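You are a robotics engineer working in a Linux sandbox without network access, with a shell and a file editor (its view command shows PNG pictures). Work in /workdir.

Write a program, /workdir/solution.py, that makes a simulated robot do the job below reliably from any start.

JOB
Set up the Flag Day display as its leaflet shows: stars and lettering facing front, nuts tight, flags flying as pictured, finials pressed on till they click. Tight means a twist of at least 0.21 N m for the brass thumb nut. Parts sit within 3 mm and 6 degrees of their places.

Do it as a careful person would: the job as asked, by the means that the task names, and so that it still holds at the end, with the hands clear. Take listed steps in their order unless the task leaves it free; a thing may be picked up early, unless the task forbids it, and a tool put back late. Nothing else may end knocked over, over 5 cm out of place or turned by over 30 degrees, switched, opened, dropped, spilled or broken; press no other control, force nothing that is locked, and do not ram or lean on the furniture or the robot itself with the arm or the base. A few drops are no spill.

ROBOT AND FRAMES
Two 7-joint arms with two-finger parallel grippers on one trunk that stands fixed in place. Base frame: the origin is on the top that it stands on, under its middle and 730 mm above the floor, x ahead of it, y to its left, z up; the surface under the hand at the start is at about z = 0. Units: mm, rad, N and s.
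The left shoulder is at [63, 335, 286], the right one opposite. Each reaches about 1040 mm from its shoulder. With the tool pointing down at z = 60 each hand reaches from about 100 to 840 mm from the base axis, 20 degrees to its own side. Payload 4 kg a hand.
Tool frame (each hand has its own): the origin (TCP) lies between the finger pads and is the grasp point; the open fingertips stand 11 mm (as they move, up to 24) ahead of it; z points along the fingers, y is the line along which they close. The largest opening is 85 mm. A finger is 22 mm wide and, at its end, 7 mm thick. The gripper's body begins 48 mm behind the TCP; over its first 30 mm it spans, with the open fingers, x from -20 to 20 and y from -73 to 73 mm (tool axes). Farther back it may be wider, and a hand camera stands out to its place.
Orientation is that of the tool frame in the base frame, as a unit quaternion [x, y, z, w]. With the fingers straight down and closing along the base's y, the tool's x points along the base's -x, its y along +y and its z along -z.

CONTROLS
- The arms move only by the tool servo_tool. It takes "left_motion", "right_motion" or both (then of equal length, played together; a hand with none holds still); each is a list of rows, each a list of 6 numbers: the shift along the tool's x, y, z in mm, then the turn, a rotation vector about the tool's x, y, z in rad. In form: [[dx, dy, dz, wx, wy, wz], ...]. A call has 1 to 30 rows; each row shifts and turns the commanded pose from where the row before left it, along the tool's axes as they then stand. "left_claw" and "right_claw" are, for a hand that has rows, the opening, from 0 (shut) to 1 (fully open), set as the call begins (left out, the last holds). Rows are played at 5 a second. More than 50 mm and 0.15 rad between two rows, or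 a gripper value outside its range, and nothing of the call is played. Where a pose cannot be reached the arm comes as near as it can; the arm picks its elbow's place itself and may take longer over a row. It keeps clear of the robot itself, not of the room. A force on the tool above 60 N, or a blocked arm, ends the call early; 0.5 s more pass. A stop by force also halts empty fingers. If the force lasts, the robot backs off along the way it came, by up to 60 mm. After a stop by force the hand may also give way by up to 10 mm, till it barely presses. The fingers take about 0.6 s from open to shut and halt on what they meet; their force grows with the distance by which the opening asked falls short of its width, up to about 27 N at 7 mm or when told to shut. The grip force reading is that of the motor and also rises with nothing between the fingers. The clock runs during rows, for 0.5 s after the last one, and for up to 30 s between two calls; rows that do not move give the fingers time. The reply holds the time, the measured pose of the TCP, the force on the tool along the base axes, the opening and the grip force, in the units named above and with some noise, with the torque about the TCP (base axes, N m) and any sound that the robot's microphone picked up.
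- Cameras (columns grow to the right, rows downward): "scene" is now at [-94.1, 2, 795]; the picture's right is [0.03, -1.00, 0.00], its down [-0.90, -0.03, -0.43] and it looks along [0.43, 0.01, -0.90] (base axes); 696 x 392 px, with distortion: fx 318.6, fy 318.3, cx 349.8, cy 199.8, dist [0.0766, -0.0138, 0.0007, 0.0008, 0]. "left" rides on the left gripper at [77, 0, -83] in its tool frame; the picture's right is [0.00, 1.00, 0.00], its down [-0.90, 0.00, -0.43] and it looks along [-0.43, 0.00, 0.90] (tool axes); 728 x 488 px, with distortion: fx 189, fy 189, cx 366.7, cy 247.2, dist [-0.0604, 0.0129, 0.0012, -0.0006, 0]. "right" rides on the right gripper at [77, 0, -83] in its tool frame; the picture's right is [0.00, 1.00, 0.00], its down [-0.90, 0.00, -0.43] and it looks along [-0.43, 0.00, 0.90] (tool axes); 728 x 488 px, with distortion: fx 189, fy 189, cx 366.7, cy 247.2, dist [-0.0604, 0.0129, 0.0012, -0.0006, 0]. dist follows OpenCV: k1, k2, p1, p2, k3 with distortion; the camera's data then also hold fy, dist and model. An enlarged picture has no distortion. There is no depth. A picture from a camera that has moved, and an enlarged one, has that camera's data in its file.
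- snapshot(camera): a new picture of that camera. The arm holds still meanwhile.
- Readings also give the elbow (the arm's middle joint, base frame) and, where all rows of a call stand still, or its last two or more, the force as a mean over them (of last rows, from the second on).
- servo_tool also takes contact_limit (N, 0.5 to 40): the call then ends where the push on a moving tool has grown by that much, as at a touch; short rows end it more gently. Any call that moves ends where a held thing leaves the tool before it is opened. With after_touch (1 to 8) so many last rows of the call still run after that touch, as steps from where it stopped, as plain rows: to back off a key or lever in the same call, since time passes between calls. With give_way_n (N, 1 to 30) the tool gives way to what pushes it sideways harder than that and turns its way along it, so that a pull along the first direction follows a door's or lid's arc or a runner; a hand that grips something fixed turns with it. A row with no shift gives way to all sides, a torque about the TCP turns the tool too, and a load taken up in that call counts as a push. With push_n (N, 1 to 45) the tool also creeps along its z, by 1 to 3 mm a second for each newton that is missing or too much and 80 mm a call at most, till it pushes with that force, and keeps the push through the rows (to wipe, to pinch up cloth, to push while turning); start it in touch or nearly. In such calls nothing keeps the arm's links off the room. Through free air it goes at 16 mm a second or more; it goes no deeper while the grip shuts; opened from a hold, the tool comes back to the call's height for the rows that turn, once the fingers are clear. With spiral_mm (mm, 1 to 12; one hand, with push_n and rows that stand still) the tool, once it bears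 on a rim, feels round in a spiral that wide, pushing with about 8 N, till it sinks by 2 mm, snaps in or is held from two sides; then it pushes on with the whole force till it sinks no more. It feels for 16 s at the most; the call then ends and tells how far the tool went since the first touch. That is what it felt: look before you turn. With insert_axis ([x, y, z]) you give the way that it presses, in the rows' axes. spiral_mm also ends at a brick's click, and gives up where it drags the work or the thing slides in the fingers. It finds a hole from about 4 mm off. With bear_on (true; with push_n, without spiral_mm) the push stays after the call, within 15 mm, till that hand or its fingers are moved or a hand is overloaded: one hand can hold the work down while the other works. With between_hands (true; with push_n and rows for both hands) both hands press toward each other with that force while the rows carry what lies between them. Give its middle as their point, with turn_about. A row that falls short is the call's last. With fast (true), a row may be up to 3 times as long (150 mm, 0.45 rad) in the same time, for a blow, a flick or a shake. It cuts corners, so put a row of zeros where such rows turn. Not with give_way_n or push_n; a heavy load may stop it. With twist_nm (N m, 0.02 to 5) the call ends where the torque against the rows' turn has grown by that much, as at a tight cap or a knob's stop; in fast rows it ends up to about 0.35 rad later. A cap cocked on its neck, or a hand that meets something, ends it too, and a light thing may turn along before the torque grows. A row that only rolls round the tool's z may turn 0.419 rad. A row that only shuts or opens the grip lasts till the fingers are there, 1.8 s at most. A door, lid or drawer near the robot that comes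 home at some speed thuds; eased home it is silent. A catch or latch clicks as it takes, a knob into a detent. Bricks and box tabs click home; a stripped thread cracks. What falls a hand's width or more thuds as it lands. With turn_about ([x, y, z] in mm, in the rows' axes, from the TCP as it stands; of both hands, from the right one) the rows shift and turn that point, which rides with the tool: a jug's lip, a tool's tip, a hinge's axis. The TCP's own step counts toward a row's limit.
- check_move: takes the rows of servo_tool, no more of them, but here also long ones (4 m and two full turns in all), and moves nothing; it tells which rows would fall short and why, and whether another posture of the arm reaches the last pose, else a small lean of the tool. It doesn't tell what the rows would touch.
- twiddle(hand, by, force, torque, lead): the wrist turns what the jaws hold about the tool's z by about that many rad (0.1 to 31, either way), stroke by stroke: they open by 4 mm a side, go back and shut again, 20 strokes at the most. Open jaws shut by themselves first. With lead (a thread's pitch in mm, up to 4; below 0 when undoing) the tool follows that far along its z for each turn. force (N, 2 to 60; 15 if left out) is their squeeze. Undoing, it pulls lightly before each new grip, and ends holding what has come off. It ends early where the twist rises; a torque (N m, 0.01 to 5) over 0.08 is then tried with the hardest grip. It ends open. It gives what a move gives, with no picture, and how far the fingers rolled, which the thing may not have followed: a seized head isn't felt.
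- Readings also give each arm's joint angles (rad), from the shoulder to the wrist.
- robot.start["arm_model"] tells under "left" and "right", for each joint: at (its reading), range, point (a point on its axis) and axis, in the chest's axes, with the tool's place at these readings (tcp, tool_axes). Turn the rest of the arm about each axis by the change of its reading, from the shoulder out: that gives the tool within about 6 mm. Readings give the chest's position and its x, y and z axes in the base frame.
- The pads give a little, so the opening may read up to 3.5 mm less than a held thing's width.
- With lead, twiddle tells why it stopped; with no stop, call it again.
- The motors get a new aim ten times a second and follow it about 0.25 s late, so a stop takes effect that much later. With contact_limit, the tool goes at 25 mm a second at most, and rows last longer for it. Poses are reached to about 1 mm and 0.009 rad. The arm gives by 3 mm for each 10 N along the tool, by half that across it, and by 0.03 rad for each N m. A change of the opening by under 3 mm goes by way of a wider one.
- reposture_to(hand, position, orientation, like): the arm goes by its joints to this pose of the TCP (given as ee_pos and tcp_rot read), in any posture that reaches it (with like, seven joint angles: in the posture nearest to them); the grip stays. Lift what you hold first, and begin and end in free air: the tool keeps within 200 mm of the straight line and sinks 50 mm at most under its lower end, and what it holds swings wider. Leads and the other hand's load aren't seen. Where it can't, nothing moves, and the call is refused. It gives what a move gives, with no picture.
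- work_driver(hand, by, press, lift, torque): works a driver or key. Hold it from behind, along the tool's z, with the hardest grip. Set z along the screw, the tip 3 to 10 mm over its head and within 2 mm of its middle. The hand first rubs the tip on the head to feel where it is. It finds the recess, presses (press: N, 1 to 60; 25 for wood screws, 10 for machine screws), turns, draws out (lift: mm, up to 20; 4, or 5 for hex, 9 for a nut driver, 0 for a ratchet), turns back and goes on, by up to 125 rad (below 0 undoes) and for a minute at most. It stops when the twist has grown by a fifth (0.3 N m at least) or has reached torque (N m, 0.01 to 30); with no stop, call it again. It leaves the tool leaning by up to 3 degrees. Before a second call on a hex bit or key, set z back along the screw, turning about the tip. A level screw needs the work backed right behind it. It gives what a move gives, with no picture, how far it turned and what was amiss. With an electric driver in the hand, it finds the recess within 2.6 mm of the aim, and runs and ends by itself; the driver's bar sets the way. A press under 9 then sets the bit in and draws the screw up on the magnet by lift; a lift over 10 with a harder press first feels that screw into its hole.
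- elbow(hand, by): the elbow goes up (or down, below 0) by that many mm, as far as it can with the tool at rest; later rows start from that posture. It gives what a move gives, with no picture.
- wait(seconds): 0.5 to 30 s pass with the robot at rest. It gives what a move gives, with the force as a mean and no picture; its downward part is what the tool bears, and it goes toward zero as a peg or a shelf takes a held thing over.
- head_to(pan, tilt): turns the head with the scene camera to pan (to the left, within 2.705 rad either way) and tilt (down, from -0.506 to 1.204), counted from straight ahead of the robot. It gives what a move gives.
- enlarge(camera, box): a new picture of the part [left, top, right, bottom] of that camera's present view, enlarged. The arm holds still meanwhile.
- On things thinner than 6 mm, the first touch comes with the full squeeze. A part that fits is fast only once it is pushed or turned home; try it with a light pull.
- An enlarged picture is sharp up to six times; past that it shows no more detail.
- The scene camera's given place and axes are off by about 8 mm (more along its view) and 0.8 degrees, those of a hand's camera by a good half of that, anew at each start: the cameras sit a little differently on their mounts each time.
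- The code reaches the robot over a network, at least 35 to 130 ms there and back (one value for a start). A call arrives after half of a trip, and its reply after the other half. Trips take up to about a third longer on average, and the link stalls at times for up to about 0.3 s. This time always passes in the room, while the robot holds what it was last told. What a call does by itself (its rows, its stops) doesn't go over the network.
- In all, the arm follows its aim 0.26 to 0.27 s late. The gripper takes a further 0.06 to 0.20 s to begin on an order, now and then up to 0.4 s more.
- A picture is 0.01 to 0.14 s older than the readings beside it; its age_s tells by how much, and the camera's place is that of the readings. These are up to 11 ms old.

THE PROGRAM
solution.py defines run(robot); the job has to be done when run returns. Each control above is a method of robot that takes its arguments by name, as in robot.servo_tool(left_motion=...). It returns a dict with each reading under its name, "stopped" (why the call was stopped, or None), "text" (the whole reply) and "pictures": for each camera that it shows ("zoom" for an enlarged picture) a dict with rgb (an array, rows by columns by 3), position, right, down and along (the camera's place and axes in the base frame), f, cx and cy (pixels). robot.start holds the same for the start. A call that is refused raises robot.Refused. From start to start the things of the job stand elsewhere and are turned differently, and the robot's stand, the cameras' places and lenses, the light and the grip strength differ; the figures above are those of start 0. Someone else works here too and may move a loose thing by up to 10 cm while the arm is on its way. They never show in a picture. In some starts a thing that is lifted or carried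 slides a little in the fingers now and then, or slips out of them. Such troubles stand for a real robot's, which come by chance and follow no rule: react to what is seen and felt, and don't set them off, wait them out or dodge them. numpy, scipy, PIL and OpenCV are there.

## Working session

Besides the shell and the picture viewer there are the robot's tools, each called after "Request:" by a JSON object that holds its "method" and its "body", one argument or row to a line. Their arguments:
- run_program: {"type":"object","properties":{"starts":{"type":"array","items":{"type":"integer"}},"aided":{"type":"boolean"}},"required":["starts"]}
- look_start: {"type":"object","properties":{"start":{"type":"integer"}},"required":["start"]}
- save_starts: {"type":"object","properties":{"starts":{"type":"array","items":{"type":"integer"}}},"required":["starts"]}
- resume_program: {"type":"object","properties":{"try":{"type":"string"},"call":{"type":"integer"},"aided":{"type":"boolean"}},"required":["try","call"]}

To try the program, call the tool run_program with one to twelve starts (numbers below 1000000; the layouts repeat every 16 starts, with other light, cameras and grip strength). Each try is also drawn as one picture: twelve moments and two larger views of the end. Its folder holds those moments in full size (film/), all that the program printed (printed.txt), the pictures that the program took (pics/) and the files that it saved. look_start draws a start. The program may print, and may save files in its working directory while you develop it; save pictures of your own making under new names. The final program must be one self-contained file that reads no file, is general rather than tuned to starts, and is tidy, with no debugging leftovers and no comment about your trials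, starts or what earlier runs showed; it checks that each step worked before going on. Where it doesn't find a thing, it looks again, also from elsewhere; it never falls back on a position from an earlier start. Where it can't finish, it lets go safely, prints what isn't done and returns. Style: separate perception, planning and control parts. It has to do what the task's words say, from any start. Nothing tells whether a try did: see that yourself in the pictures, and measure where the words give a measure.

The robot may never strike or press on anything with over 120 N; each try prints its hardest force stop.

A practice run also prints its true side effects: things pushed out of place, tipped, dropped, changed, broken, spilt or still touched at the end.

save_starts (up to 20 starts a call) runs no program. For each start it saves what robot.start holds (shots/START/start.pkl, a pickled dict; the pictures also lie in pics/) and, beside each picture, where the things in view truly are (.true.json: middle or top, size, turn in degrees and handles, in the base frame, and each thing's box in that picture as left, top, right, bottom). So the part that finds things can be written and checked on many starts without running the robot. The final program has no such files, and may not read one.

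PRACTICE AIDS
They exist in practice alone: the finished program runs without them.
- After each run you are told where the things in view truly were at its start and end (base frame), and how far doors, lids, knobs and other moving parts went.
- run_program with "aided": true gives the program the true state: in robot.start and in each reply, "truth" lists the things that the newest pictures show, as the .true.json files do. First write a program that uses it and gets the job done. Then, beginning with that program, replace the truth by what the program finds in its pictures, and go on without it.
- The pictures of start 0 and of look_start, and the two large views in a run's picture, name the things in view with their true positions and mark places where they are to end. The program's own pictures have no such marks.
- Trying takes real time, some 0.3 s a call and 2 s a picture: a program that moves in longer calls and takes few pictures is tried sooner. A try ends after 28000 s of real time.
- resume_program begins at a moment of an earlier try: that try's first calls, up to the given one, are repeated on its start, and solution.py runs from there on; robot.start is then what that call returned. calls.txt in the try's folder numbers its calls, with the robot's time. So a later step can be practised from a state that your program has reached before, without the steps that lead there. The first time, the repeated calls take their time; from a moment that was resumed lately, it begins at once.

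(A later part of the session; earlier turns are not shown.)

```bash
cd /workdir; sed -n 1,300p src/c_planning.py
```

```text
# ======================================================================================
# Planning
# ======================================================================================

class Setback(Exception):
    """An attempt went wrong in a way that another attempt may mend."""


class Refusal(Setback):
    """The robot refused a call, and did not move."""


class DeadEnd(Exception):
    """The job cannot be finished."""


@dataclass(eq=False)
class Thing:
    shape: Shape
    pose: np.ndarray
    certainty: float = 0.0      # the score of the best picture of it
    outline: Shape = None       # what shows of it, if that is less than its shape
    face_known: bool = True     # whether it is known which side is its front

    def way_out(self):
        """The shift that frees it: along its own z if it stands in or on something, else off the table."""
        return 40 * self.pose[:3, 2] if upright(self.pose) and self.pose[2, 3] > 2 else 14 * Z

    def middle(self):
        return carry(self.pose, self.shape.middle)

    def overlaps(self, other):
        """Whether the two are one thing, seen twice."""
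        return self is other or self.shape.colour == other.shape.colour and np.linalg.norm(self.middle() - other.middle()) < 13

    def boxes(self):
        return [box.moved(self.pose) for box in self.shape.boxes]


def boxes_of(things):
    return [box for thing in things for box in thing.boxes()]


class Arm:
    """One arm's kinematics. Postures come in arrays, one row of seven joint angles each."""
    LOWEST = np.array([-2.8, -1.2, -2.8, 0.3, -2.6, 0.2, -2.9])
    HIGHEST = np.array([2.8, 2.0, 2.8, 2.47, 2.6, 1.98, 2.9])
    SWIVELS = (0.0, -0.6, 0.6, -1.2, 1.2)

    def __init__(self, side, model, chest):
        self.side, self.zero = side, np.array(model["at"])
        self.points = carry(chest, model["point"])
        self.axes = unit(np.array(model["axis"]) @ chest[:3, :3].T)
        self.tool = chest @ from_axes(model["tcp"], model["tool_axes"])
        self.spin = np.sign(self.axes[0, 2])
        # Out of the other arm's way: the left arm turns aside, the right one, which has the wall beside it, stands up.
        self.parked = np.array([0.7 * self.spin, -0.25, 0, 1.5, 0, 1.89, 0] if side == "left" else [0, -0.45, 0, 0.75, 0, 1.3, 0])

    def forward(self, postures):
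        """The tool's poses, and the points and directions of the joints' axes."""
        motion = np.tile(np.eye(4), (len(postures), 1, 1))
        points, axes = [], []
        for point, axis, angle in zip(self.points, self.axes, (postures - self.zero).T):
            points.append(motion[:, :3, :3] @ point + motion[:, :3, 3])
            axes.append(motion[:, :3, :3] @ axis)
            step = np.tile(np.eye(4), (len(postures), 1, 1))
            step[:, :3, :3] = Rotation.from_rotvec(angle[:, None] * axis).as_matrix()
            step[:, :3, 3] = point - step[:, :3, :3] @ point
            motion = motion @ step
        return motion @ self.tool, np.stack(points, axis=1), np.stack(axes, axis=1)

    def solve(self, tools, swivel):
        """Postures that reach the poses with the third joint at swivel, and their strain (infinite if out of reach)."""
        wrists = tools[:, :3, 3] - WRIST_BACK * tools[:, :3, 2] - self.points[1]
        postures = np.tile([0.0, 0.4, 0.0, 1.6, 0.0, 1.1, 0.0], (len(tools), 1))
        postures[:, 0], postures[:, 2] = self.spin * np.arctan2(wrists[:, 1], wrists[:, 0]), swivel
        free, open_ = [0, 1, 3, 4, 5], np.arange(len(tools))
        for _ in range(18):
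            now, points, axes = self.forward(postures[open_])
            goal, pointing = tools[open_], now[:, None, :3, 2]
            miss = np.c_[(goal[:, :3, 3] - now[:, :3, 3]) / 300, goal[:, :3, 2] - now[:, :3, 2]]
            slopes = np.concatenate([np.cross(axes, now[:, None, :3, 3] - points) / 300, np.cross(axes, pointing)], axis=2)[:, free]
            step = np.linalg.solve(slopes @ slopes.transpose(0, 2, 1) + 2e-3 * np.eye(5), slopes @ miss[:, :, None])[:, :, 0]
            postures[np.ix_(open_, free)] += step / np.maximum(1, np.abs(step).max(axis=1, keepdims=True) / 0.5)
            open_ = open_[np.abs(miss).max(axis=1) > 3e-3]
            if not len(open_):
                break
        now, _, axes = self.forward(postures)
        x_now, x_goal = now[:, :3, 0], tools[:, :3, 0]
        postures[:, 6] = np.arctan2((np.cross(x_now, x_goal) * axes[:, 6]).sum(axis=1), (x_now * x_goal).sum(axis=1))
        slack = np.minimum(postures - self.LOWEST, self.HIGHEST - postures)
        strain = 0.4 * (np.clip(1 - slack / 0.3, 0, 1) ** 2).sum(axis=1) + 0.15 * np.abs(swivel)
        strain[(slack < 0).any(axis=1)] = np.inf
        strain[open_] = np.inf
        return postures, strain

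    def joints(self, postures):
        """Shoulder, elbow, wrist and flange."""
        tools, points, _ = self.forward(postures)
        return points[:, 1], points[:, 3], points[:, 5], tools[:, :3, 3] - 175 * tools[:, :3, 2]

    def link_balls(self, postures):
        shoulder, elbow, wrist, flange = self.joints(postures)
        links = ((shoulder, elbow, 7), (elbow, wrist, 6), (wrist, flange, 3))
        centres = [start + share * (end - start) for start, end, count in links for share in np.arange(1, count + 1) / count]
        return np.stack(centres[2:], axis=1), np.array([50] * 4 + [62] + [46] * 5 + [54] + [42] * 3, float)

    def boxes(self, posture):
        shoulder, elbow, wrist, flange = (point[0] for point in self.joints(posture[None]))
        tool = self.forward(posture[None])[0][0]
        return [Box.along(shoulder * (1, 1, 0), shoulder, 55), Box.along(shoulder, elbow, 58), Box.along(elbow, wrist, 52),
                Box.along(wrist, flange, 48), Box.spanning((-58, 104), (-73, 73), (-190, 24)).moved(tool)]


def crowding(centres, radii, margins, boxes):
    """For each row of balls, how far they intrude on their margins around the boxes; infinite where they would touch."""
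    cost, middles = np.zeros(len(centres)), centres.mean(axis=1)
    nearby = (np.linalg.norm(centres - middles[:, None], axis=2) + radii + margins).max(axis=1)
    for box in boxes:
        rows = np.flatnonzero((box.gaps(middles) < nearby) & np.isfinite(cost))
        gaps = box.gaps(centres[rows]) - radii
        cost[rows] += np.where(gaps.min(axis=1) < 0.3, np.inf, np.maximum(1 - (gaps / margins).min(axis=1), 0) ** 2)
    return cost


def hand_crowding(tools, bulk, boxes, extra=0.0):
    """The crowding of balls that ride with the tool: those near the fingertips need the least margin."""
    margins = np.clip(4 + 0.1 * (20 - bulk[:, 2]), 4, 30) + extra
    return crowding(carry_each(tools, bulk[:, :3]), bulk[:, 3], margins, boxes)


def arm_crowding(arm, postures, boxes):
    centres, radii = arm.link_balls(postures)
    return crowding(centres, radii, np.full(len(radii), 45.0), boxes)


def rate(arm, strokes, bulk, boxes):
    """The cost of each stroke (a few tool poses that are passed in one posture), and the posture for its last pose."""
    count, length = strokes.shape[:2]
    cost = hand_crowding(strokes.reshape(-1, 4, 4), bulk, boxes).reshape(count, length).max(axis=1)
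    best, chosen = np.full(count, np.inf), np.zeros((count, 7))
    for swivel in Arm.SWIVELS:
        rows = np.flatnonzero(np.isfinite(cost) & (best > 0.15 * abs(swivel) + 0.05))
        if len(rows):
            postures, strain = arm.solve(strokes[rows].reshape(-1, 4, 4), swivel)
            valid = np.isfinite(strain)
            strain[valid] += arm_crowding(arm, postures[valid], boxes)
            strain, postures = strain.reshape(-1, length).max(axis=1), postures.reshape(-1, length, 7)
            strain[np.ptp(postures, axis=1).max(axis=1) > 1.5] = np.inf
            better = strain < best[rows]
            best[rows[better]], chosen[rows[better]] = strain[better], postures[better, -1]
    return cost + best, chosen


# ---- Grips ----

@dataclass(eq=False)
class Grip:
    tool: np.ndarray        # the tool's pose in the part's frame
    cost: float


def grip_at(height, aside, azimuth, tilt, width, cost=0.0):
    """A grip with the fingertips at that height of the part and that far aside, across the closing line.
    It is turned by azimuth about the part's z, and tilted about the closing line."""
    tool = turn(azimuth * DEG * Z) @ shift(aside, 0, height) @ TOOL_DOWN @ turn(tilt * DEG * Y) @ shift(z=-fingertip(width))
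    return Grip(tool, cost + 0.25 * (tilt / 30) ** 2)


def corner_drop(tilt):
    """How far below the middle of a tilted fingertip its corner lies."""
    return 9.0 * abs(np.sin(tilt * DEG))


def plinth_grips():
    return [grip_at(2 + corner_drop(tilt), x, azimuth, tilt, 58, (x / 80) ** 2)
            for x, azimuth, tilt in product((-75, -60, -40, -20, 0, 20, 40, 60, 75), (0, 180), (-30, -15, 0, 15, 30))]


def arch_grips():
    return [grip_at(z, x, azimuth, tilt, 54, (x / 50) ** 2 + (z - 22) / 60)
            for x, z, azimuth, tilt in product((-25, 0, 25), (22, 36), (0, 180), (-40, -25, -12, 0, 12, 25, 40))]


def nut_grips():
    return [grip_at(3, 0, 0, 0, 28)]


def plaque_grips():
    return [grip_at(z, x, azimuth, tilt, 6, (x / 60) ** 2 + (z - 22) / 40)
            for x, z, azimuth, tilt in product((-38, -30, 30, 38), (26, 30, 34), (0, 180), range(-40, 41, 10))]


def flag_grips(shape):
    """At the top of the staff: with the fingers on both sides of the banner, or turned any way above it."""
    top = STAFF_LENGTH[shape.colour]
    astride = [grip_at(top - depth, 0, azimuth, tilt, 8, 0.02 * (24 - depth) + 0.0005 * azimuth)
               for depth, azimuth, tilt in product((24, 17, 11), (0, 180), range(-44, 45, 11))]
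    azimuths = [angle for angle in range(0, 360, 30 if shape.colour == "red" else 90) if angle % 180]
    above = [grip_at(top - 13 + corner_drop(tilt), aside, azimuth, tilt, 8, 0.15 + 0.02 * abs(aside) + 0.1 * bool(azimuth % 90))
             for aside, azimuth, tilt in product((-4, 0, 4), azimuths, range(-44, 45, 11)) if aside * np.tan(tilt * DEG) < 2]
    return astride + above


def finial_grips():
    """A tilt above zero would bring the camera over the finial, which then hides the staff from it."""
    return [grip_at(z + corner_drop(tilt), x, 0, tilt, 16, 0.03 * abs(x) + 0.03 * (z - 3))
            for x, z, tilt in product((-6, -3, 0, 3, 6), (3, 9), (-45, -30, -15, 0))]


def turning_grips(width, spots):
    """Grips from all around, for turning a part over. spots are poses in it, with y the closing line, that the pads should cover."""
    return [Grip(spot @ turn(tilt * DEG * Y) @ shift(aside, 0, depth - fingertip(width)), 0.1 * (5 - min(depth, 11 - abs(aside))) + 0.01 * abs(aside))
            for spot, tilt, depth, aside in product(spots, range(0, 360, 45), (1.5, 3, 5), range(-9, 10, 3))]


TURNING = {NUT: (28, [shift(z=8.6)]), FINIAL: (16, [shift(z=19)]),
           PLAQUE: (PLAQUE_HEIGHT, [shift(x, 0, PLAQUE_HEIGHT / 2) @ turn(sense * 90 * DEG * X) for x, sense in product((-20, 20), (-1, 1))])}


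def likes_of(shape, pose):
    """The poses in which a thing of that shape looks and works the same."""
    count = {FINIAL: 24, NUT: 12, PLINTH: 2}.get(shape, 1)
    angles = np.linspace(0, 2 * np.pi, count, endpoint=False)
    return np.array([pose @ turn(angle * Z) for angle in angles])


@dataclass(eq=False)
class Reach:
    """A way to get at a part: its pose (one of its likes) and the posture in which the hand hovers over it."""
    part: np.ndarray
    hover: np.ndarray
    posture: np.ndarray
    cost: float


def best_reaches(arm, grips, parts, way, sight, bulk, boxes):
    """For each grip the best of the part's poses. way(tool) is the shift from there to where the hand hovers, and
    sight holds points that its camera should then see."""
    tools = [part @ grip for grip in grips for part in parts]
    strokes = np.array([[frame(share * way(tool)) @ tool for share in (0.0, 0.3, 1.0)] for tool in tools])
    cost, postures = rate(arm, strokes, bulk, boxes)
    eyes = carry_each(strokes[:, -1], np.array([CAMERA_AT]))[:, 0]
    cost += 0.03 * np.abs(postures[:, 6]) + 0.6 * np.any([box.hides(point, eyes) for box, point in product(boxes, sight)], axis=0)
    rows = np.arange(len(grips)) * len(parts) + cost.reshape(len(grips), -1).argmin(axis=1)
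    return [Reach(parts[row % len(parts)], strokes[row, -1], postures[row], cost[row]) for row in rows]


def best_viewpoint(arm, target, span, bulk, boxes, azimuth=None, across=None, side=None, asides=(0.0,)):
    """A pose, with its posture and cost, from which the hand's camera sees the target from about that far.
    azimuth is the preferred turn of the hand; across is the normal of a plane that is not to be seen edge-on;
    side is the direction from which it is best seen at a slant;
    asides tells how far to the side of the picture the target may be, in spans."""
    options = list(product(np.arange(12) * 30 * DEG, (0, -20 * DEG, 20 * DEG, -40 * DEG, 40 * DEG), (1.0, 0.8), asides))
    tools = np.array([frame(target) @ turn(yaw * Z) @ TOOL_DOWN @ turn(tilt * Y) @ shift(-55, aside * share * span, 83 - share * span)
                      for yaw, tilt, share, aside in options])
    yaw, tilt, share, _ = np.transpose(options)
    eyes = carry_each(tools, np.array([CAMERA_AT]))[:, 0]
    rows = np.arange(len(tools)) if across is None else np.flatnonzero(np.abs(unit(eyes - target) @ across) > 0.55)
    cost, postures = rate(arm, tools[rows, None], bulk + (0, 0, 0, 12), boxes)
    cost += (tilt ** 2 + 1 - share)[rows] + (0.1 * np.abs(postures[:, 6]) if azimuth is None else 1 - np.cos(yaw[rows] - azimuth))
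    if across is not None:
        cost += 0.3 * (eyes[rows, 0] > target[0])
    if side is not None:
        cost += 4 * np.abs(unit(eyes[rows] - target) @ side - 0.6)
    best = cost.argmin()
    return tools[rows[best]], postures[best], cost[best]


def sidestep(arm, tool, point, across, bulk, boxes, screens):
    """A shift of the tool along across, after which its camera sees that point, which rides along, against the bare table."""
    eye = carry(tool, CAMERA_AT)
    backdrop = eye + (point - eye) * eye[2] / (eye[2] - point[2]) + ring(22, count=8)
    ways = np.outer(np.arange(-140, 141, 10), across)
    cost = rate(arm, np.array([[frame(share * way) @ tool for share in np.linspace(0.1, 1, 10)] for way in ways]), bulk, boxes)[0]
    cost += [np.linalg.norm(way) / 300 + 2 * any(box.hides(eye + way, backdrop + way).any() for box in screens) for way in ways]
    return ways[cost.argmin()] * np.isfinite(cost.min())


# ---- Routes ----

def near_upper_arm(arm, postures, tools, bulk):
    """Infinite for the postures in which something that rides with the tool comes near the arm's own upper link."""
    shoulder, elbow = (point[:, None] for point in arm.joints(postures)[:2])
    centres, link = carry_each(tools, bulk[:, :3]) - shoulder, elbow - shoulder
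    shares = np.clip((centres * link).sum(axis=2) / (link * link).sum(axis=2), 0, 1)
    gaps = np.linalg.norm(centres - shares[..., None] * link, axis=2) - bulk[:, 3]
    return np.where(gaps.min(axis=1) < 75, np.inf, 0.0)


def swing_costs(arm, starts, ends, bulk, boxes, samples=32):
    """The cost of going by the joints from each start posture to its end posture."""
    postures = np.linspace(starts, ends, samples, axis=1).reshape(-1, 7)
    tools = arm.forward(postures)[0]
    cost = 2 * hand_crowding(tools, bulk + (0, 0, 0, 5), boxes, extra=22.0) + arm_crowding(arm, postures, boxes)
    cost += near_upper_arm(arm, postures, tools, bulk)
    cost, places = cost.reshape(-1, samples), tools[:, :3, 3].reshape(-1, samples, 3)
    lean = np.arccos(np.clip(-tools[:, 2, 2], -1, 1)).reshape(-1, samples)
```

```bash
cd /workdir; sed -n 301,600p src/c_planning.py
```

```text
    line = np.linspace(places[:, 0], places[:, -1], samples, axis=1)
    astray = (places[:, :, 2].min(axis=1) < line[:, :, 2].min(axis=1) - 40) | (np.linalg.norm(places - line, axis=2).max(axis=1) > 170)
    return np.where(astray, np.inf, cost.max(axis=1) + cost.mean(axis=1) + 0.5 * np.maximum(lean - 0.8, 0).max(axis=1))


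def exits(arm, tool, posture, bulk, boxes):
    """Postures out in the open that straight moves from the tool's pose lead to, and the cost of each move."""
    slants = [unit(np.array([np.cos(a), np.sin(a), 0.5])) for a in np.arange(8) * 45 * DEG]
    ways, lengths = np.array([Z, -tool[:3, 2]] + slants), np.arange(0, 301, 10.0)
    tools = np.array([frame(length * way) @ tool for way in ways for length in lengths])
    postures, strain = arm.solve(tools, posture[2])
    cost = hand_crowding(tools, bulk, boxes) + arm_crowding(arm, postures, boxes)
    cost[~np.isfinite(strain) | (np.abs(postures - posture).max(axis=1) > 1.5)] = np.inf
    cost, postures = cost.reshape(len(ways), -1), postures.reshape(len(ways), -1, 7)
    cost[:, 0], postures[:, 0] = 0.0, posture
    cost = np.maximum.accumulate(cost, axis=1) + lengths / 1000
    stops = [0, 3, 6, 10, 14, 19, 24, 30]
    others, toll = postures[1:, stops[1:]].reshape(-1, 7), cost[1:, stops[1:]].ravel() + 0.15
    best = np.argsort(toll + swing_costs(arm, others, others, bulk, boxes, samples=1))[:3]
    postures, cost = np.vstack([postures[0, stops], others[best]]), np.append(cost[0, stops], toll[best])
    return postures[np.isfinite(cost)], cost[np.isfinite(cost)]


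def plan_route(arm, start, start_posture, goal, goal_posture, bulk, boxes):
    """Straight out, across by the joints (if that is better, by way of a further posture) and straight in.
    Returns the postures between these legs."""
    def table(starts, ends):
        pairs = np.array(list(product(starts, ends)))
        return swing_costs(arm, pairs[:, 0], pairs[:, 1], bulk, boxes).reshape(len(starts), len(ends))

    outs, out_cost = exits(arm, start, start_posture, bulk, boxes)
    ins, in_cost = exits(arm, goal, goal_posture, bulk, boxes)
    direct = out_cost[:, None] + table(outs, ins) + in_cost
    i, j = np.unravel_index(direct.argmin(), direct.shape)
    best, route = direct[i, j], [outs[i], ins[j]]
    if best > 0.9:
        random = np.random.default_rng(0)
        vias = outs[-1] + random.uniform(size=(400, 1)) * (ins[-1] - outs[-1]) + (0, -0.2, 0, 0, 0, 0, 0)
        vias += random.normal(size=vias.shape) * (0.25, 0.25, 0, 0.3, 0.2, 0.2, 0.8)
        vias = np.clip(vias, Arm.LOWEST + 0.2, Arm.HIGHEST - 0.2)
        vias = vias[swing_costs(arm, vias, vias, bulk, boxes, samples=1) < 0.2][:30]
        if len(vias):
            first, second = out_cost[:, None] + table(outs, vias), in_cost[:, None] + table(ins, vias)
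            total = first.min(axis=0) + second.min(axis=0) + 0.3
            k = total.argmin()
            if total[k] < best:
                best, route = total[k], [outs[first[:, k].argmin()], vias[k], ins[second[:, k].argmin()]]
    if not np.isfinite(best):
        raise Setback(f"no clear route for the {arm.side} arm")
    return np.array(route)


# ---- The steps of the leaflet ----

HOVER = 55.0        # how high over a loose part the hand stops to look
STRAIGHT = np.array([1.75, 2.75, 3.25, 4.0, 5.0]) * DEG      # how far a banner may be turned, from one last look to the next


@dataclass(eq=False)
class Step:
    name: str
    shape: Shape
    base: "Step"            # the step of the part that this one goes on
    seat: np.ndarray        # where the part ends, in the frame of that part
    entry: float = 0.0      # how far it slides along its z to get there
    grips: list = None
    width: float = 0.0      # of the part between the fingers
    play: float = 12.0      # by how much more the fingers open around it
    thing: Thing = None     # the part, once it is in place
    retaken: bool = False   # whether the part has sat askew once and been taken out again

    def goal(self):
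        return self.base.thing.pose @ self.seat if self.base else self.seat

    def way_out(self):
        """The direction from which the part comes to its seat."""
        return self.goal()[:3, 2] if self.entry > 1 else Z

    def towards(self, home):
        """The step that only stands the part in that pose."""
        return replace(self, base=None, seat=home, entry=np.linalg.norm(Thing(self.shape, home).way_out()) - 14)

    def twist(self):
        """By how much a flag is turned about its staff, out of the plane of the display."""
        local = inverse(self.base.thing.pose) @ self.thing.pose
        wanted = unit(np.cross(Y, local[:3, 2])) * np.sign(self.seat[0, 0])
        return np.arctan2(np.cross(wanted, local[:3, 0]) @ local[:3, 2], wanted @ local[:3, 0])


def banner_set(colour, lean):
    """The inner banners are set a little towards the back, so that a finger fits between each and the next staff."""
    return 0.0 if colour == "red" else 2 * DEG * (-1 if lean < 0 else 1)


def leaflet_steps():
    """The foot's step, and the others in the leaflet's order; the steps of one list may be taken in any order."""
    ear_top = FOOT_TOP + PLINTH_HEIGHT + EAR_HEIGHT
    foot = Step("foot", FOOT, None, None)
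    plinth = Step("plinth", PLINTH, foot, shift(0, STUD_Y, FOOT_TOP), STUD_TOP - FOOT_TOP, plinth_grips(), 58)
    arch = Step("arch", ARCH, foot, shift(0, STUD_Y, ear_top - EAR_HEIGHT), STUD_TOP - ear_top + EAR_HEIGHT, arch_grips(), 54)
    nuts = [Step(f"{side} nut", NUT, foot, shift(x, STUD_Y, ear_top), STUD_TOP - ear_top, nut_grips(), 28)
            for side, x in (("left", -STUD_X), ("right", STUD_X))]
    plaque = Step("plaque", PLAQUE, foot, shift(0, SLOT_Y, FOOT_TOP - SLOT_DEPTH), SLOT_DEPTH, plaque_grips(), 6)
    flags = [Step(f"{'' if lean == 0 else 'right ' if lean > 0 else 'left '}{colour} flag", FLAGS[colour], arch,
                  socket_mouth(lean, y) @ shift(z=-SOCKET_DEPTH) @ turn(banner_set(colour, lean) * Z), SOCKET_DEPTH,
                  flag_grips(FLAGS[colour]), 8, 14) for colour, lean, y in SOCKETS]
    finials = [Step(f"finial of the {flag.name}", FINIAL, flag, finial_seat(flag.shape.colour), FINIAL_SOCKET, finial_grips(), 16)
               for flag in reversed(flags)]
    return foot, [[plinth], [arch], nuts, [plaque], flags[:1], flags[1:3], flags[3:], finials]


class Room:
    """What is known of the table: the foot, the loose and the mounted parts, and what else is in the way."""

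    def __init__(self, columns, right_limit):
        self.foot, self.leaflets, self.loose, self.mounted = None, [], [], []
        self.columns = columns              # the boxes of the arms' feet
        self.stands = {}                    # the poses of the rack and of the plaque's holder
        self.right_limit = right_limit      # the arms keep to the left of this y, for the wall's sake

    def things(self):
        return ([self.foot] if self.foot else []) + self.leaflets + self.loose + self.mounted

    def boxes(self, without=None):
        far = (-2000, 2000)
        boxes = TRUNK + self.columns + self.stand_boxes() + [Box.spanning(far, far, (-500, -2)), Box.spanning(far, (-2000, self.right_limit), far)]
        if self.foot is None:
            return boxes + [Box.spanning((120, 900), far, (0, 200)), Box.spanning((610, 900), far, (0, 270))]
        boxes.append(Box.spanning((60, 900), (self.foot.pose[1, 3] + 520, 2000), (0, 80)))
        return boxes + boxes_of(thing for thing in self.things() if not (without and without.overlaps(thing)))

    def known(self, shape):
        """The loose things of that shape, the surest first."""
        return sorted((thing for thing in self.loose if thing.shape is shape), key=lambda thing: -thing.certainty)

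    @staticmethod
    def missing(shape, things):
        """Whether the kit has more parts of that shape than these things hold."""
        return sum(thing.shape is shape for thing in things) < KIT[shape]

    def stand_boxes(self):
        return [box.moved(pose) for box, pose in self.stands.items()]

    def free_spots(self):
        """A few spots on the table with room around them, that both hands can get at."""
        spots = np.array(list(product(range(200, 500, 50), range(-250, 251, 50), [0])), float)
        room = np.min([box.gaps(spots + 90 * Z) for box in self.boxes()] + [box.gaps(spots) for box in boxes_of(self.things())], axis=0)
        return spots[np.argsort(np.abs(spots[:, 1]) / 20 - room)[:5]]

    def detours(self, step):
        """Lists of steps that only set the part of that step down elsewhere or turned; those that leave it readiest come first."""
        shape = step.shape
        if shape in FLAGS.values():
            slots = [self.stands[RACK] @ rack_slot(number) for number, colour in enumerate(RACK_ORDER) if colour == shape.colour]
            taken = [thing.pose for thing in self.loose if upright(thing.pose)]
            return [[step.towards(slot) for slot in slots if all(distance(slot, pose) > 20 for pose in taken)]]
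        if shape in TURNING:
            step = replace(step, width=TURNING[shape][0], grips=turning_grips(*TURNING[shape]))
        places = [on_table(x, y, heading(self.foot.pose) + yaw) for (x, y, _), yaw in product(self.free_spots(), (0, np.pi))]
        return [[step.towards(place @ rest) for place in places] for rest in [LEVEL] * (shape is not PLAQUE) + shape.falls]

    def move_foot(self, pose):
        """Takes a new measure of the foot; what is mounted on it goes along."""
        motion = pose @ inverse(self.foot.pose)
        for thing in [self.foot] + self.mounted:
            thing.pose = motion @ thing.pose


@dataclass(eq=False)
class Plan:
    arm: Arm
    step: Step
    thing: Thing
    grip: Grip
    pick: Reach
    cost: float


def pick_reaches(arm, step, grips, thing, boxes):
    """Parts that stand in something are approached along their own z, the others along the fingers."""
    def way(tool):
        return HOVER * (unit(thing.way_out()) if np.linalg.norm(thing.way_out()) > 20 else -tool[:3, 2])

    top = carry(thing.pose, [step.shape.height * Z])
    return best_reaches(arm, grips, likes_of(step.shape, thing.pose), way, top, hand_balls(step.width + step.play), boxes)


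def seat_reaches(arm, step, grips, boxes, likes=None, leeway=0.0):
    """The part hovers over the mouth of its seat, where the hand's camera should see its lower end.
    leeway is how much nearer than usual the hand may come to things."""
    way = (step.entry + 20) * step.way_out()
    likes = likes_of(step.shape, step.goal()) if likes is None else likes
    lower_end = step.goal()[:3, 3] + way + np.outer(np.linspace(0, 0.3, 4), step.shape.height * unit(way))
    return best_reaches(arm, grips, likes, lambda tool: way, lower_end, hand_balls(step.width) - (0, 0, 0, leeway), boxes)


def plan_hover(arm, step, grip, boxes, tried=None):
    """How to hold the part over its seat; if that can be done, turned well away from the pose that was tried."""
    reach = seat_reaches(arm, step, [grip], boxes, leeway=2.0)[0]
    others = [] if tried is None else [like for like in likes_of(step.shape, step.goal()) if abs(like[:3, 0] @ tried[:3, 0]) < 0.7]
    if others and (other := seat_reaches(arm, step, [grip], boxes, others, 2.0)[0]).cost < reach.cost + 0.7:
        return other
    if not np.isfinite(reach.cost):
        raise Setback(f"the {step.name} cannot be seated as it is held")
    return reach


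class HoleSearch:
    """Where to try next for a hole that should lie at (0, 0), given where it was not."""

    def __init__(self):
        self.spots = np.array(list(product(np.arange(-5, 5.01, 0.2), repeat=2)))
        far = np.linalg.norm(self.spots, axis=1)
        self.belief, self.errors = (1 + (far / 1.2) ** 2) ** -2.5, []
        self.aim = np.zeros(2)

    def missed_at(self, spot):
        self.belief *= 1 - 0.9 * np.exp(-(np.linalg.norm(self.spots - spot, axis=1) / 0.8) ** 4)
        self.errors.append(spot - self.aim)
        side = int(np.sqrt(len(self.spots)))
        best = self.spots[cv2.GaussianBlur(self.belief.reshape(side, side), (0, 0), 2.5).argmax()]
        self.aim = best - np.clip(np.sum(self.errors, axis=0) / (len(self.errors) + 1), -1.5, 1.5)


def plan_stage(arms, tolls, steps, things, room):
    """Shares out the things among steps that take the same kind of part, and plans the first of these steps, if any can be.
    tolls tells for each arm what it costs to bring it into play."""
    grips, plans = steps[0].grips, {}
    for arm, other in zip(arms, reversed(arms)):
        parked = other.boxes(other.parked)
        picks = [pick_reaches(arm, steps[0], [grip.tool for grip in grips], thing, room.boxes(without=thing) + parked) for thing in things]
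        usable = [k for k in range(len(grips)) if any(np.isfinite(reaches[k].cost) for reaches in picks)] or [0]
        seats = [seat_reaches(arm, step, [grips[k].tool for k in usable], room.boxes() + parked) for step in steps]
        for (i, step), (j, thing) in product(enumerate(steps), enumerate(things)):
            cost, best = min((grips[k].cost + picks[j][k].cost + seat.cost, k) for k, seat in zip(usable, seats[i]))
            plan = Plan(arm, step, thing, grips[best], picks[j][best], cost + tolls[arm.side])
            plans[i, j] = min(plan, plans.get((i, j), plan), key=lambda option: option.cost)
    table = np.array([[min(plans[i, j].cost, 100.0) for j in range(len(things))] for i in range(len(steps))])
    chosen = [plans[pair] for pair in zip(*linear_sum_assignment(table)) if np.isfinite(plans[pair].cost)]
    return min(chosen, key=lambda plan: tolls[plan.arm.side], default=None)


def plan_detour(arms, tolls, step, things, room):
    """Plans to bring one of the things, which cannot be seated from where they lie, nearer to that; None if there is no way."""
    best, least = None, np.inf
    for rank, steps in enumerate(room.detours(step)):
        plan = plan_stage(arms, tolls, steps, things[:1], room) if steps and 1.5 * rank < least else None
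        if plan and plan.cost + 1.5 * rank < least:
            best, least = plan, plan.cost + 1.5 * rank
    return best


def plan_regrip(arms, tolls, step, room):
    """Plans to take hold of a mounted finial, by its bulb."""
    grips = [grip_at(14, 0, 0, tilt, step.width) for tilt in range(-45, 46, 15)]
    plans = []
    for arm, other in zip(arms, reversed(arms)):
        boxes = room.boxes(without=step.thing) + other.boxes(other.parked)
        picks = pick_reaches(arm, step, [grip.tool for grip in grips], step.thing, boxes)
        plans += [Plan(arm, step, step.thing, grip, pick, grip.cost + pick.cost + tolls[arm.side]) for grip, pick in zip(grips, picks)]
    best = min(plans, key=lambda plan: plan.cost)
    if not np.isfinite(best.cost):
        raise Setback(f"no way to take hold of the {step.name}")
    return best


def free_roll(arm, posture, bulk, boxes):
    """How far the hand can roll back (below zero) and forth about its z from that posture.
    The elbow swivels along with a roll, to the side that spares the last joint."""
    ends = []
    for sense in (-1, 1):
        rolls = sense * np.arange(0, max(2.7 + sense * posture[6], 0.1), 0.1)
        tools = arm.forward(posture[None])[0][0] @ np.array([turn(roll * Z) for roll in rolls])
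        one, other = (arm.solve(tools, posture[2] + side * 0.5 * rolls)[0] for side in (-1, 1))
        postures = np.where(np.abs(one[:, 6:]) < np.abs(other[:, 6:]), one, other)
        blocked = np.flatnonzero((hand_crowding(tools, bulk, boxes) > 0.35) | (arm_crowding(arm, postures, boxes) > 0.6))
        ends.append(rolls[max(blocked[0] - 1, 0)] if len(blocked) else rolls[-1])
    return ends


def carried_bulk(shape, in_hand, opening):
    held = shape.balls.copy()
    held[:, :3] = carry(in_hand, held[:, :3])
    return np.vstack([hand_balls(opening), held])
```

```bash
cd /workdir; cat src/d_control.py; cat dev/tail.py
```

```text
# ======================================================================================
# Control
# ======================================================================================

STILL = [0.0] * 6


class Link:
    """Calls the robot and keeps its newest readings."""

    def __init__(self, robot):
        self.robot, self.readings = robot, dict(robot.start)
        self.clicks = 0

    def call(self, control, **arguments):
        try:
            reply = getattr(self.robot, control)(**arguments)
        except self.robot.Refused as refusal:
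            raise Refusal(f"{control} was refused: {refusal}") from refusal
        self.readings.update(reply)
        self.clicks += any(sound in str(reply.get("heard")) for sound in ("snap", "click"))
        return reply


def stated_pose(picture):
    return from_axes(picture["position"], (picture["right"], picture["down"], picture["along"]))


class Camera:
    def __init__(self, link, name):
        self.link, self.name = link, name
        self.first = link.readings["pictures"][name]
        self.wood = None

    def take(self, pose, points):
        """A picture, enlarged so that it just holds the points if any are given; pose is where the camera is."""
        if points is None:
            return self.link.call("snapshot", camera=self.name)["pictures"][self.name]
        local = carry(inverse(pose), points)
        rays = np.c_[np.clip(local[:, :2] / np.maximum(local[:, 2:], 1.0), -2, 2), np.ones(len(local))]
        lens = np.array([[self.first["f"], 0, self.first["cx"]], [0, self.first["fy"], self.first["cy"]], [0, 0, 1]])
        pixels = cv2.projectPoints(rays, np.zeros(3), np.zeros(3), lens, np.asarray(self.first["dist"], float))[0][:, 0]
        size = np.array(self.first["rgb"].shape[1::-1])
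        low, high = np.clip(pixels.min(axis=0), 0, size), np.clip(pixels.max(axis=0), 0, size)
        span = size * np.clip(((high - low) / size).max(), 1 / 6, 1)
        corner = np.clip((low + high - span) / 2, 0, size - span)
        return self.link.call("enlarge", camera=self.name, box=[int(n) for n in (*corner, *(corner + span))])["pictures"]["zoom"]

    def view(self, picture, pose):
        view = View(picture, pose)
        if self.wood is None:
            self.wood = wood_colour(view)
        view.wood = self.wood
        return view


class Head:
    def __init__(self, link):
        self.link, self.camera = link, Camera(link, "scene")

    def look(self, pan):
        self.link.call("head_to", pan=float(pan), tilt=1.05)
        picture = self.camera.take(None, None)
        return self.camera.view(picture, stated_pose(picture))


def rows_through(poses):
    """Rows of servo_tool that lead from the first pose through the others."""
    steps = [inverse(a) @ b for a, b in zip(poses, poses[1:])]
    return [[float(value) for value in (*step[:3, 3], *rotation_vector(step))] for step in steps]


def rows_between(start, goal, pace):
    """Rows for the straight way between two poses, at most pace mm each."""
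    count = int(np.ceil(max(distance(start, goal) / pace, angle_between(start, goal) / 0.12, 1e-3)))
    return rows_through([blend(start, goal, share) for share in np.linspace(0, 1, count + 1)])


def rolling_rows(angle, sink=0.0, pace=0.41):
    """Rows that roll the tool about its z while it goes along it."""
    count = max(1, int(np.ceil(abs(angle) / pace)))
    return [[0.0, 0.0, float(sink / count), 0.0, 0.0, float(angle / count)]] * count


class Hand:
    """One arm with its gripper and its camera."""

    def __init__(self, link, side):
        self.link, self.side, self.camera = link, side, Camera(link, side)
        self.arm = Arm(side, link.readings["arm_model"][side], from_axes(link.readings["chest position"], link.readings["chest axes"]))
        self.stated_mount = inverse(self.arm.forward(self.posture[None])[0][0]) @ stated_pose(self.camera.first)
        self.mount, self.calibrated = self.stated_mount, False
        self.aim = self.tool                        # the commanded pose, which rows are counted from
        self.load, self.in_hand = None, None        # the shape that is held, and its pose in the tool frame

    def reading(self, name):
        return np.array(self.link.readings[f"{self.side}_{name}"], float)

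    @property
    def tool(self):
        return frame(self.reading("ee_pos"), Rotation.from_quat(self.reading("tcp_rot")).as_matrix())

    @property
    def posture(self):
        return self.reading("joint angles")

    @property
    def opening(self):
        return float(self.reading("gripper_width"))

    @property
    def held(self):
        return self.tool @ self.in_hand

    @property
    def pads(self):
        return carry(self.tool, (fingertip(self.opening) - 8) * Z)

    def bulk(self):
        return carried_bulk(self.load, self.in_hand, self.opening) if self.load else hand_balls(self.opening)

    def load_boxes(self):
        return [box.moved(self.held) for box in self.load.boxes] if self.load else []

    def rightmost(self):
        """The least y of the arm and its hand."""
        centres, radii = self.arm.link_balls(self.posture[None])
        bulk = self.bulk()
        return min((centres[0, :, 1] - radii).min(), (carry(self.tool, bulk[:, :3])[:, 1] - bulk[:, 3]).min())

    def look(self, points=None, screens=()):
        """A view of the points. The picture's axes tell the tool's turn more finely than its reading does."""
        picture = self.camera.take(self.tool @ self.mount, points)
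        tool = frame(self.reading("ee_pos"), (stated_pose(picture) @ inverse(self.stated_mount))[:3, :3])
        view = self.camera.view(picture, tool @ self.mount)
        view.tool, view.screens = tool, [box.moved(tool) for box in hand_boxes(self.opening)] + list(screens)
        return view

    def sees(self, points, across):
        """Whether the camera has the points in a near and free view that is not edge-on to the plane with that normal."""
        camera = self.tool @ self.mount
        local = carry(inverse(camera), points)
        inside = (np.abs(local[:, :2]) < local[:, 2:] * (1.3, 0.9)).all() and local[:, 2].max() < 380
        hidden = any(box.moved(self.tool).hides(camera[:3, 3], points).any() for box in hand_boxes(self.opening))
        return inside and not hidden and abs(unit(camera[:3, 3] - points.mean(axis=0)) @ across) > 0.4

    def play(self, rows, opening=None, **options):
        """Plays rows and keeps track of the commanded pose. Returns the reply."""
        if opening is not None:
            options[f"{self.side}_claw"] = float(np.clip(opening / FULL_OPENING, 0, 1))
        reply = self.link.call("servo_tool", **{f"{self.side}_motion": rows}, **options)
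        line = [self.aim]
        for row in rows:
            line += [line[-1] @ nudge(np.multiply(row, share)) for share in np.linspace(0.1, 1, 10)]
        if "push_n" in options or "give_way_n" in options or "twist_nm" in options and reply["stopped"]:
            self.aim = self.tool
        elif reply["stopped"]:
            self.aim = min(line, key=lambda pose: distance(pose, self.tool) + 100 * angle_between(pose, self.tool))
        else:
            self.aim = line[-1]
        if reply["stopped"] and not options.keys() & {"contact_limit", "push_n", "twist_nm"}:
            raise Setback(f"the {self.side} arm was stopped: {reply['stopped']}")
        return reply

    def follow(self, poses, pace=30.0):
        """Goes straight from one of the poses to the next."""
        rows = [row for start, goal in zip([self.aim, *poses], poses) for row in rows_between(start, goal, pace)] + [STILL]
        for first in range(0, len(rows), 30):
            self.play(rows[first:first + 30])
        if distance(self.tool, poses[-1]) > 12 or angle_between(self.tool, poses[-1]) > 0.15:
            self.aim = self.tool
            raise Setback(f"the {self.side} arm fell short of its goal")

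    def glide(self, goal, pace=30.0):
        self.follow([goal], pace)

    def feel_towards(self, goal, force, pace=5.0, **options):
        """Goes straight towards the pose till it is there or meets that force. Returns the reply."""
        rows = rows_between(self.aim, goal, max(pace, distance(self.aim, goal) / 28))
        return self.play(rows + [STILL], contact_limit=force, **options)

    def press_towards(self, goal, force):
        """Creeps towards the pose till that force is met. Returns whether something held the tool back."""
        return bool(self.feel_towards(goal, force, 0.8)["stopped"]) or distance(self.tool, self.aim) > 2.5

    def move_by(self, way, pace=12.0):
        self.glide(frame(way) @ self.aim, pace)

    def swing(self, posture):
        """Goes by the joints to the posture; where that is refused, takes the tool along the same path by rows."""
        tool = self.arm.forward(posture[None])[0][0]
        try:
            reply = self.link.call("reposture_to", hand=self.side, position=tool[:3, 3].tolist(), like=posture.tolist(),
                                   orientation=Rotation.from_matrix(tool[:3, :3]).as_quat().tolist())
        except Refusal:
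            return self.follow(self.arm.forward(np.linspace(self.posture, posture, 16)[1:])[0], 40.0)
        self.aim = tool
        if reply["stopped"] or distance(self.tool, tool) > 12:
            self.aim = self.tool
            raise Setback(f"the {self.side} arm did not get across: {reply['stopped']}")

    def travel(self, goal, posture, boxes):
        """Takes the tool, with what it holds, around the boxes to the pose."""
        if np.abs(posture - self.posture).max() < 0.12 and distance(self.tool, goal) < 25:
            return self.glide(goal)
        route = plan_route(self.arm, self.tool, self.posture, goal, posture, self.bulk(), boxes)
        out = self.arm.forward(route[:1])[0][0]
        if distance(self.tool, out) > 5:
            self.glide(out)
        for stop in route[1:]:
            self.swing(stop)
        if distance(self.aim, goal) > 2:
            self.glide(goal)

    def set_fingers(self, opening):
        if abs(opening - self.opening) > 1.5:
            self.play([STILL] * 2, opening)

    def squeeze(self):
        self.play([STILL] * 3, 0.0)

    def holds(self, width):
        return width - 4.5 < self.opening < width + 2.5


# ---------------- development only ----------------
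import os as _os, pickle as _pickle, time as _time, traceback as _tb, sys as _sys
_LOG = open('log.txt', 'w', buffering=1); _N = [0, 0]; _T0 = _time.time()
def _f(a):
    if isinstance(a, Fit): return 'fit[sup %.2f/%.2f n %d v %s mr %s sd %s]' % (a.support, a.weakest, a.count, np.round(a.values[:3], 2), np.round(a.values[3:6] * 1e3, 1), np.round(a.spread[:3], 2))
    if isinstance(a, np.ndarray) and a.shape == (4, 4): return '<%.2f %.2f %.2f | %.2f %.2f %.2f>' % (*a[:3, 3], *(Rotation.from_matrix(a[:3, :3]).as_euler('xyz') / DEG))
    if isinstance(a, np.ndarray): return str(np.round(a, 2).tolist())
    if isinstance(a, (float, np.floating)): return '%.2f' % a
    return str(a)
def trace(*a, show=None):
    tag = ''
    if show:
        v, shape, pose = show; im = v.rgb.copy()
        pts, n, h = visible_edges(shape, inverse(v.pose) @ pose, v)
        for u, hh in zip(v.project(carry(pose, pts)), h): cv2.circle(im, (int(u[0] * 16), int(u[1] * 16)), 12, (255, 255, 0) if hh else (0, 255, 0), -1, cv2.LINE_AA, 4)
        _N[1] += 1; tag = ' @o%03d' % _N[1]; cv2.imwrite('o%03d.jpg' % _N[1], im[:, :, ::-1], [1, 90])
    _LOG.write('* ' + ' '.join(_f(x) for x in a) + tag + '\n')
def true_state(job, step):
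    t = job.link.readings.get('truth'); key = step.shape.name.split()[0]
    if t:
        for x in (t['things'] if isinstance(t, dict) else t):
            if key in x['name'] and ('flag' in x['name']) == ('flag' in step.shape.name or key == 'plaque') and np.linalg.norm(np.array(x['centre']) - step.goal()[:3, 3]) < 140: _LOG.write('  truth %s\n' % {k: v for k, v in x.items() if k != 'box'})
_SHAPES = {s.name: s for s in [FOOT, PLINTH, ARCH, NUT, FINIAL, LEAFLET, PLAQUE, *FLAGS.values()]}
_SHAPES['in holder'] = PLAQUE_IN_HOLDER; _JOB = []
_init = Job.__init__
def _init2(self, robot): _init(self, robot); _JOB[:] = [self]
Job.__init__ = _init2
def _name(s): return s and next(k for k, v in _SHAPES.items() if v is s)
def _state(job):
    P = job.place; steps = [job.foot] + [s for st in job.stages for s in st]; T = P.room.things()
    ix = lambda t: T.index(t) if t in T else None
    return dict(things=[(t.shape.name, t.pose, t.certainty, _name(t.outline)) for t in T], steps={s.name: ix(s.thing) for s in steps},
                room={k: [ix(t) for t in getattr(P.room, k)] for k in ('leaflets', 'loose', 'mounted')},
                stands={'rack' if b is RACK else 'holder': p for b, p in P.room.stands.items()}, searches=P.searches, limit=P.room.right_limit, hand=P.hand.side, wood=P.head.camera.wood,
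                hands={s: (h.stated_mount, h.mount, h.calibrated, h.camera.wood, h.load and h.load.name, h.in_hand, h.aim) for s, h in P.hands.items()},
                readings={k: v for k, v in P.link.readings.items() if k != 'pictures'}, start=P.link.robot.first, last=job.last_spot,
                source=job.handling and job.handling.source and job.handling.source.pose)
def checkpoint(place, step=None, **extra):
    _pickle.dump((_state(_JOB[0]), step and step.name, extra), open('state_%d.pkl' % _N[0], 'wb')); _LOG.write('# checkpoint %d\n' % _N[0])
def _restore(robot, path):
    S, stepname, extra = _pickle.load(open(path, 'rb')); now = robot.start; robot.start = robot.first = S['start']
    job = Job(robot); P = job.place; P.link.readings.update(S['readings']); P.link.readings.update({k: v for k, v in now.items() if k != 'pictures'})
    T = [Thing(_SHAPES[t[0]], t[1], t[2], _SHAPES.get(t[3]) if len(t) > 3 else None) for t in S['things']]; P.room.foot = T[0]
    for k, v in S['room'].items(): setattr(P.room, k, [T[i] for i in v])
    steps = {s.name: s for s in [job.foot] + [s for st in job.stages for s in st]}
    for n, i in S['steps'].items(): steps[n].thing = None if i is None else T[i]
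    if isinstance(S['stands'], dict): P.room.stands = {RACK if k == 'rack' else HOLDER: p for k, p in S['stands'].items()}; P.searches = S['searches']
    else: P.room.stands = {k: p @ inverse(k.pose) for p, h in S['stands'][2:] for k in (RACK, HOLDER) if np.allclose(h, k.half)}
    P.room.right_limit = S['limit']; P.hand = P.hands[S['hand']]; P.head.camera.wood = S['wood']; job.last_spot = S.get('last')
    for s, (sm, m, c, w, l, ih, aim) in S['hands'].items():
        h = P.hands[s]; h.aim = aim; h.stated_mount, h.mount, h.calibrated, h.camera.wood, h.load, h.in_hand = sm, m, c, w, l and _SHAPES[l], ih
    if stepname:
        H = job.handling = Handling(P, steps[stepname]); H.like = extra.get('like'); H.way_out = H.goal()[:3, 2]
        if S.get('source') is not None: H.source = Thing(H.shape, S['source'])
    return job
def _short(l):
    for a, b in (('np.float64', ''), (" hand): the force on the tool changed by as much as was asked; the commanded pose now lies on the row's line, as far along as the tool got", ') TOUCH'), ('stopped=stopped in ', ''), ("'camera': ", ''), ("'contact_limit'", 'lim'), ("'right_claw'", 'claw'), ("'left_claw'", 'claw'), (', ', ' '), ('[0.0 0.0 0.0]', '0')): l = l.replace(a, b)
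    return l
class _Spy:
    def __init__(s, r): s.r, s.start, s.first, s.Refused = r, r.start, r.start, r.Refused
    def __getattr__(s, name):
        def call(**k):
            side = k.get('hand') or ('left' if 'left_motion' in k else 'right'); rows = k.get(side + '_motion')
            a = {x: (round(y, 2) if isinstance(y, float) else y) for x, y in k.items() if 'motion' not in x and x not in ('position', 'orientation', 'like', 'hand')}
            try: r = getattr(s.r, name)(**k)
            except s.Refused as e: _LOG.write('REFUSED %s %s %s\n' % (name, k, e)); raise
            _N[0] += 1; line = '%d %s %s' % (_N[0], name[:5], a or '')
            if rows: line += ' %dr%s' % (len(rows), _f(np.sum(rows, axis=0)[:3]))
            if side + '_ee_pos' in r and name not in ('head_to',):
                line += ' %s t%.0f p%s F%s w%s g%.0f' % (side[0], r['clock'], r[side + '_ee_pos'], r[side + '_force'], r[side + '_gripper_width'], r[side + '_grasp_force'])
                if 'like' in k: line += ' dq%.2f' % np.abs(np.array(k['like']) - r[side + '_joint angles']).max()
                known = tuple(x + ':' for x in r)
                line += ' ' + ' | '.join(l for l in r['text'].split('\n') if l.strip() and not l.startswith(known))
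                line += ''.join(' %s=%s' % (x, r[x]) for x in r if r[x] is not None and 'joints allow' not in x and not x.startswith('stopped in') and x not in ('text', 'pictures', 'clock', 'truth') and not x.startswith(('left_', 'right_', 'chest', 'head ')))
            _LOG.write(_short(line) + '\n'); return r
        return call
_look = Hand.look
def _keep(self, *a, **k):
    v = _look(self, *a, **k)
    _pickle.dump(dict(png=cv2.imencode('.png', v.rgb)[1], pose=v.pose, f=v.f, centre=v.centre, wood=v.wood, tool=v.tool, opening=self.opening, in_hand=self.in_hand,
                      screens=[(type(b).__name__, b.pose, b.half) for b in v.screens]), open('v%d.pkl' % _N[0], 'wb')); return v
Hand.look = _keep
_fetch = Handling.fetch; DROP = {}
def _fetch_and_drop(self, plan):
    _fetch(self, plan)
    if 'truth' in self.place.link.robot.first and self.step.name in DROP:
        up, tip = DROP.pop(self.step.name); h = self.hand; trace('TEST DROP', up, tip)
        h.glide(shift(z=up) @ h.aim @ turn(tip * Y)); h.play([STILL] * 2, self.step.width + 6); h.squeeze()
    if 'truth' in self.place.link.robot.first and self.step.name in SHIFT:
        dx, dy, a = SHIFT.pop(self.step.name); trace('TEST SHIFT', self.room.foot.pose); self.room.move_foot(shift(dx, dy) @ self.room.foot.pose @ turn(a * Z))
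SHIFT = {}; DROPS = {}
Handling.fetch = _fetch_and_drop
_run = run
def run(robot):
    spy = _Spy(robot)
    t = robot.start.get('truth')
    for x in ((t['things'] if isinstance(t, dict) else t) if t else []):
        for k, v in DROPS.items():
            if 'foot' in x['name'] and np.linalg.norm(np.array(x['centre'][:2]) - k) < 4: DROP.update(v)
    try:
        if RESUME:
            _N[0] = int(RESUME.split('_')[-1][:-4]); experiment(_restore(spy, RESUME))
        else: _run(spy)
    except Exception: _LOG.write(_tb.format_exc()); print(_tb.format_exc()[-600:])
    _LOG.write('END real %.0f s\n' % (_time.time() - _T0))
def experiment(job):
    if job.handling: H = job.handling; H.measure_grip(); H.insert(); H.let_go(); H.inspect(); job.handling = None
    job.do_all()
RESUME = None
```

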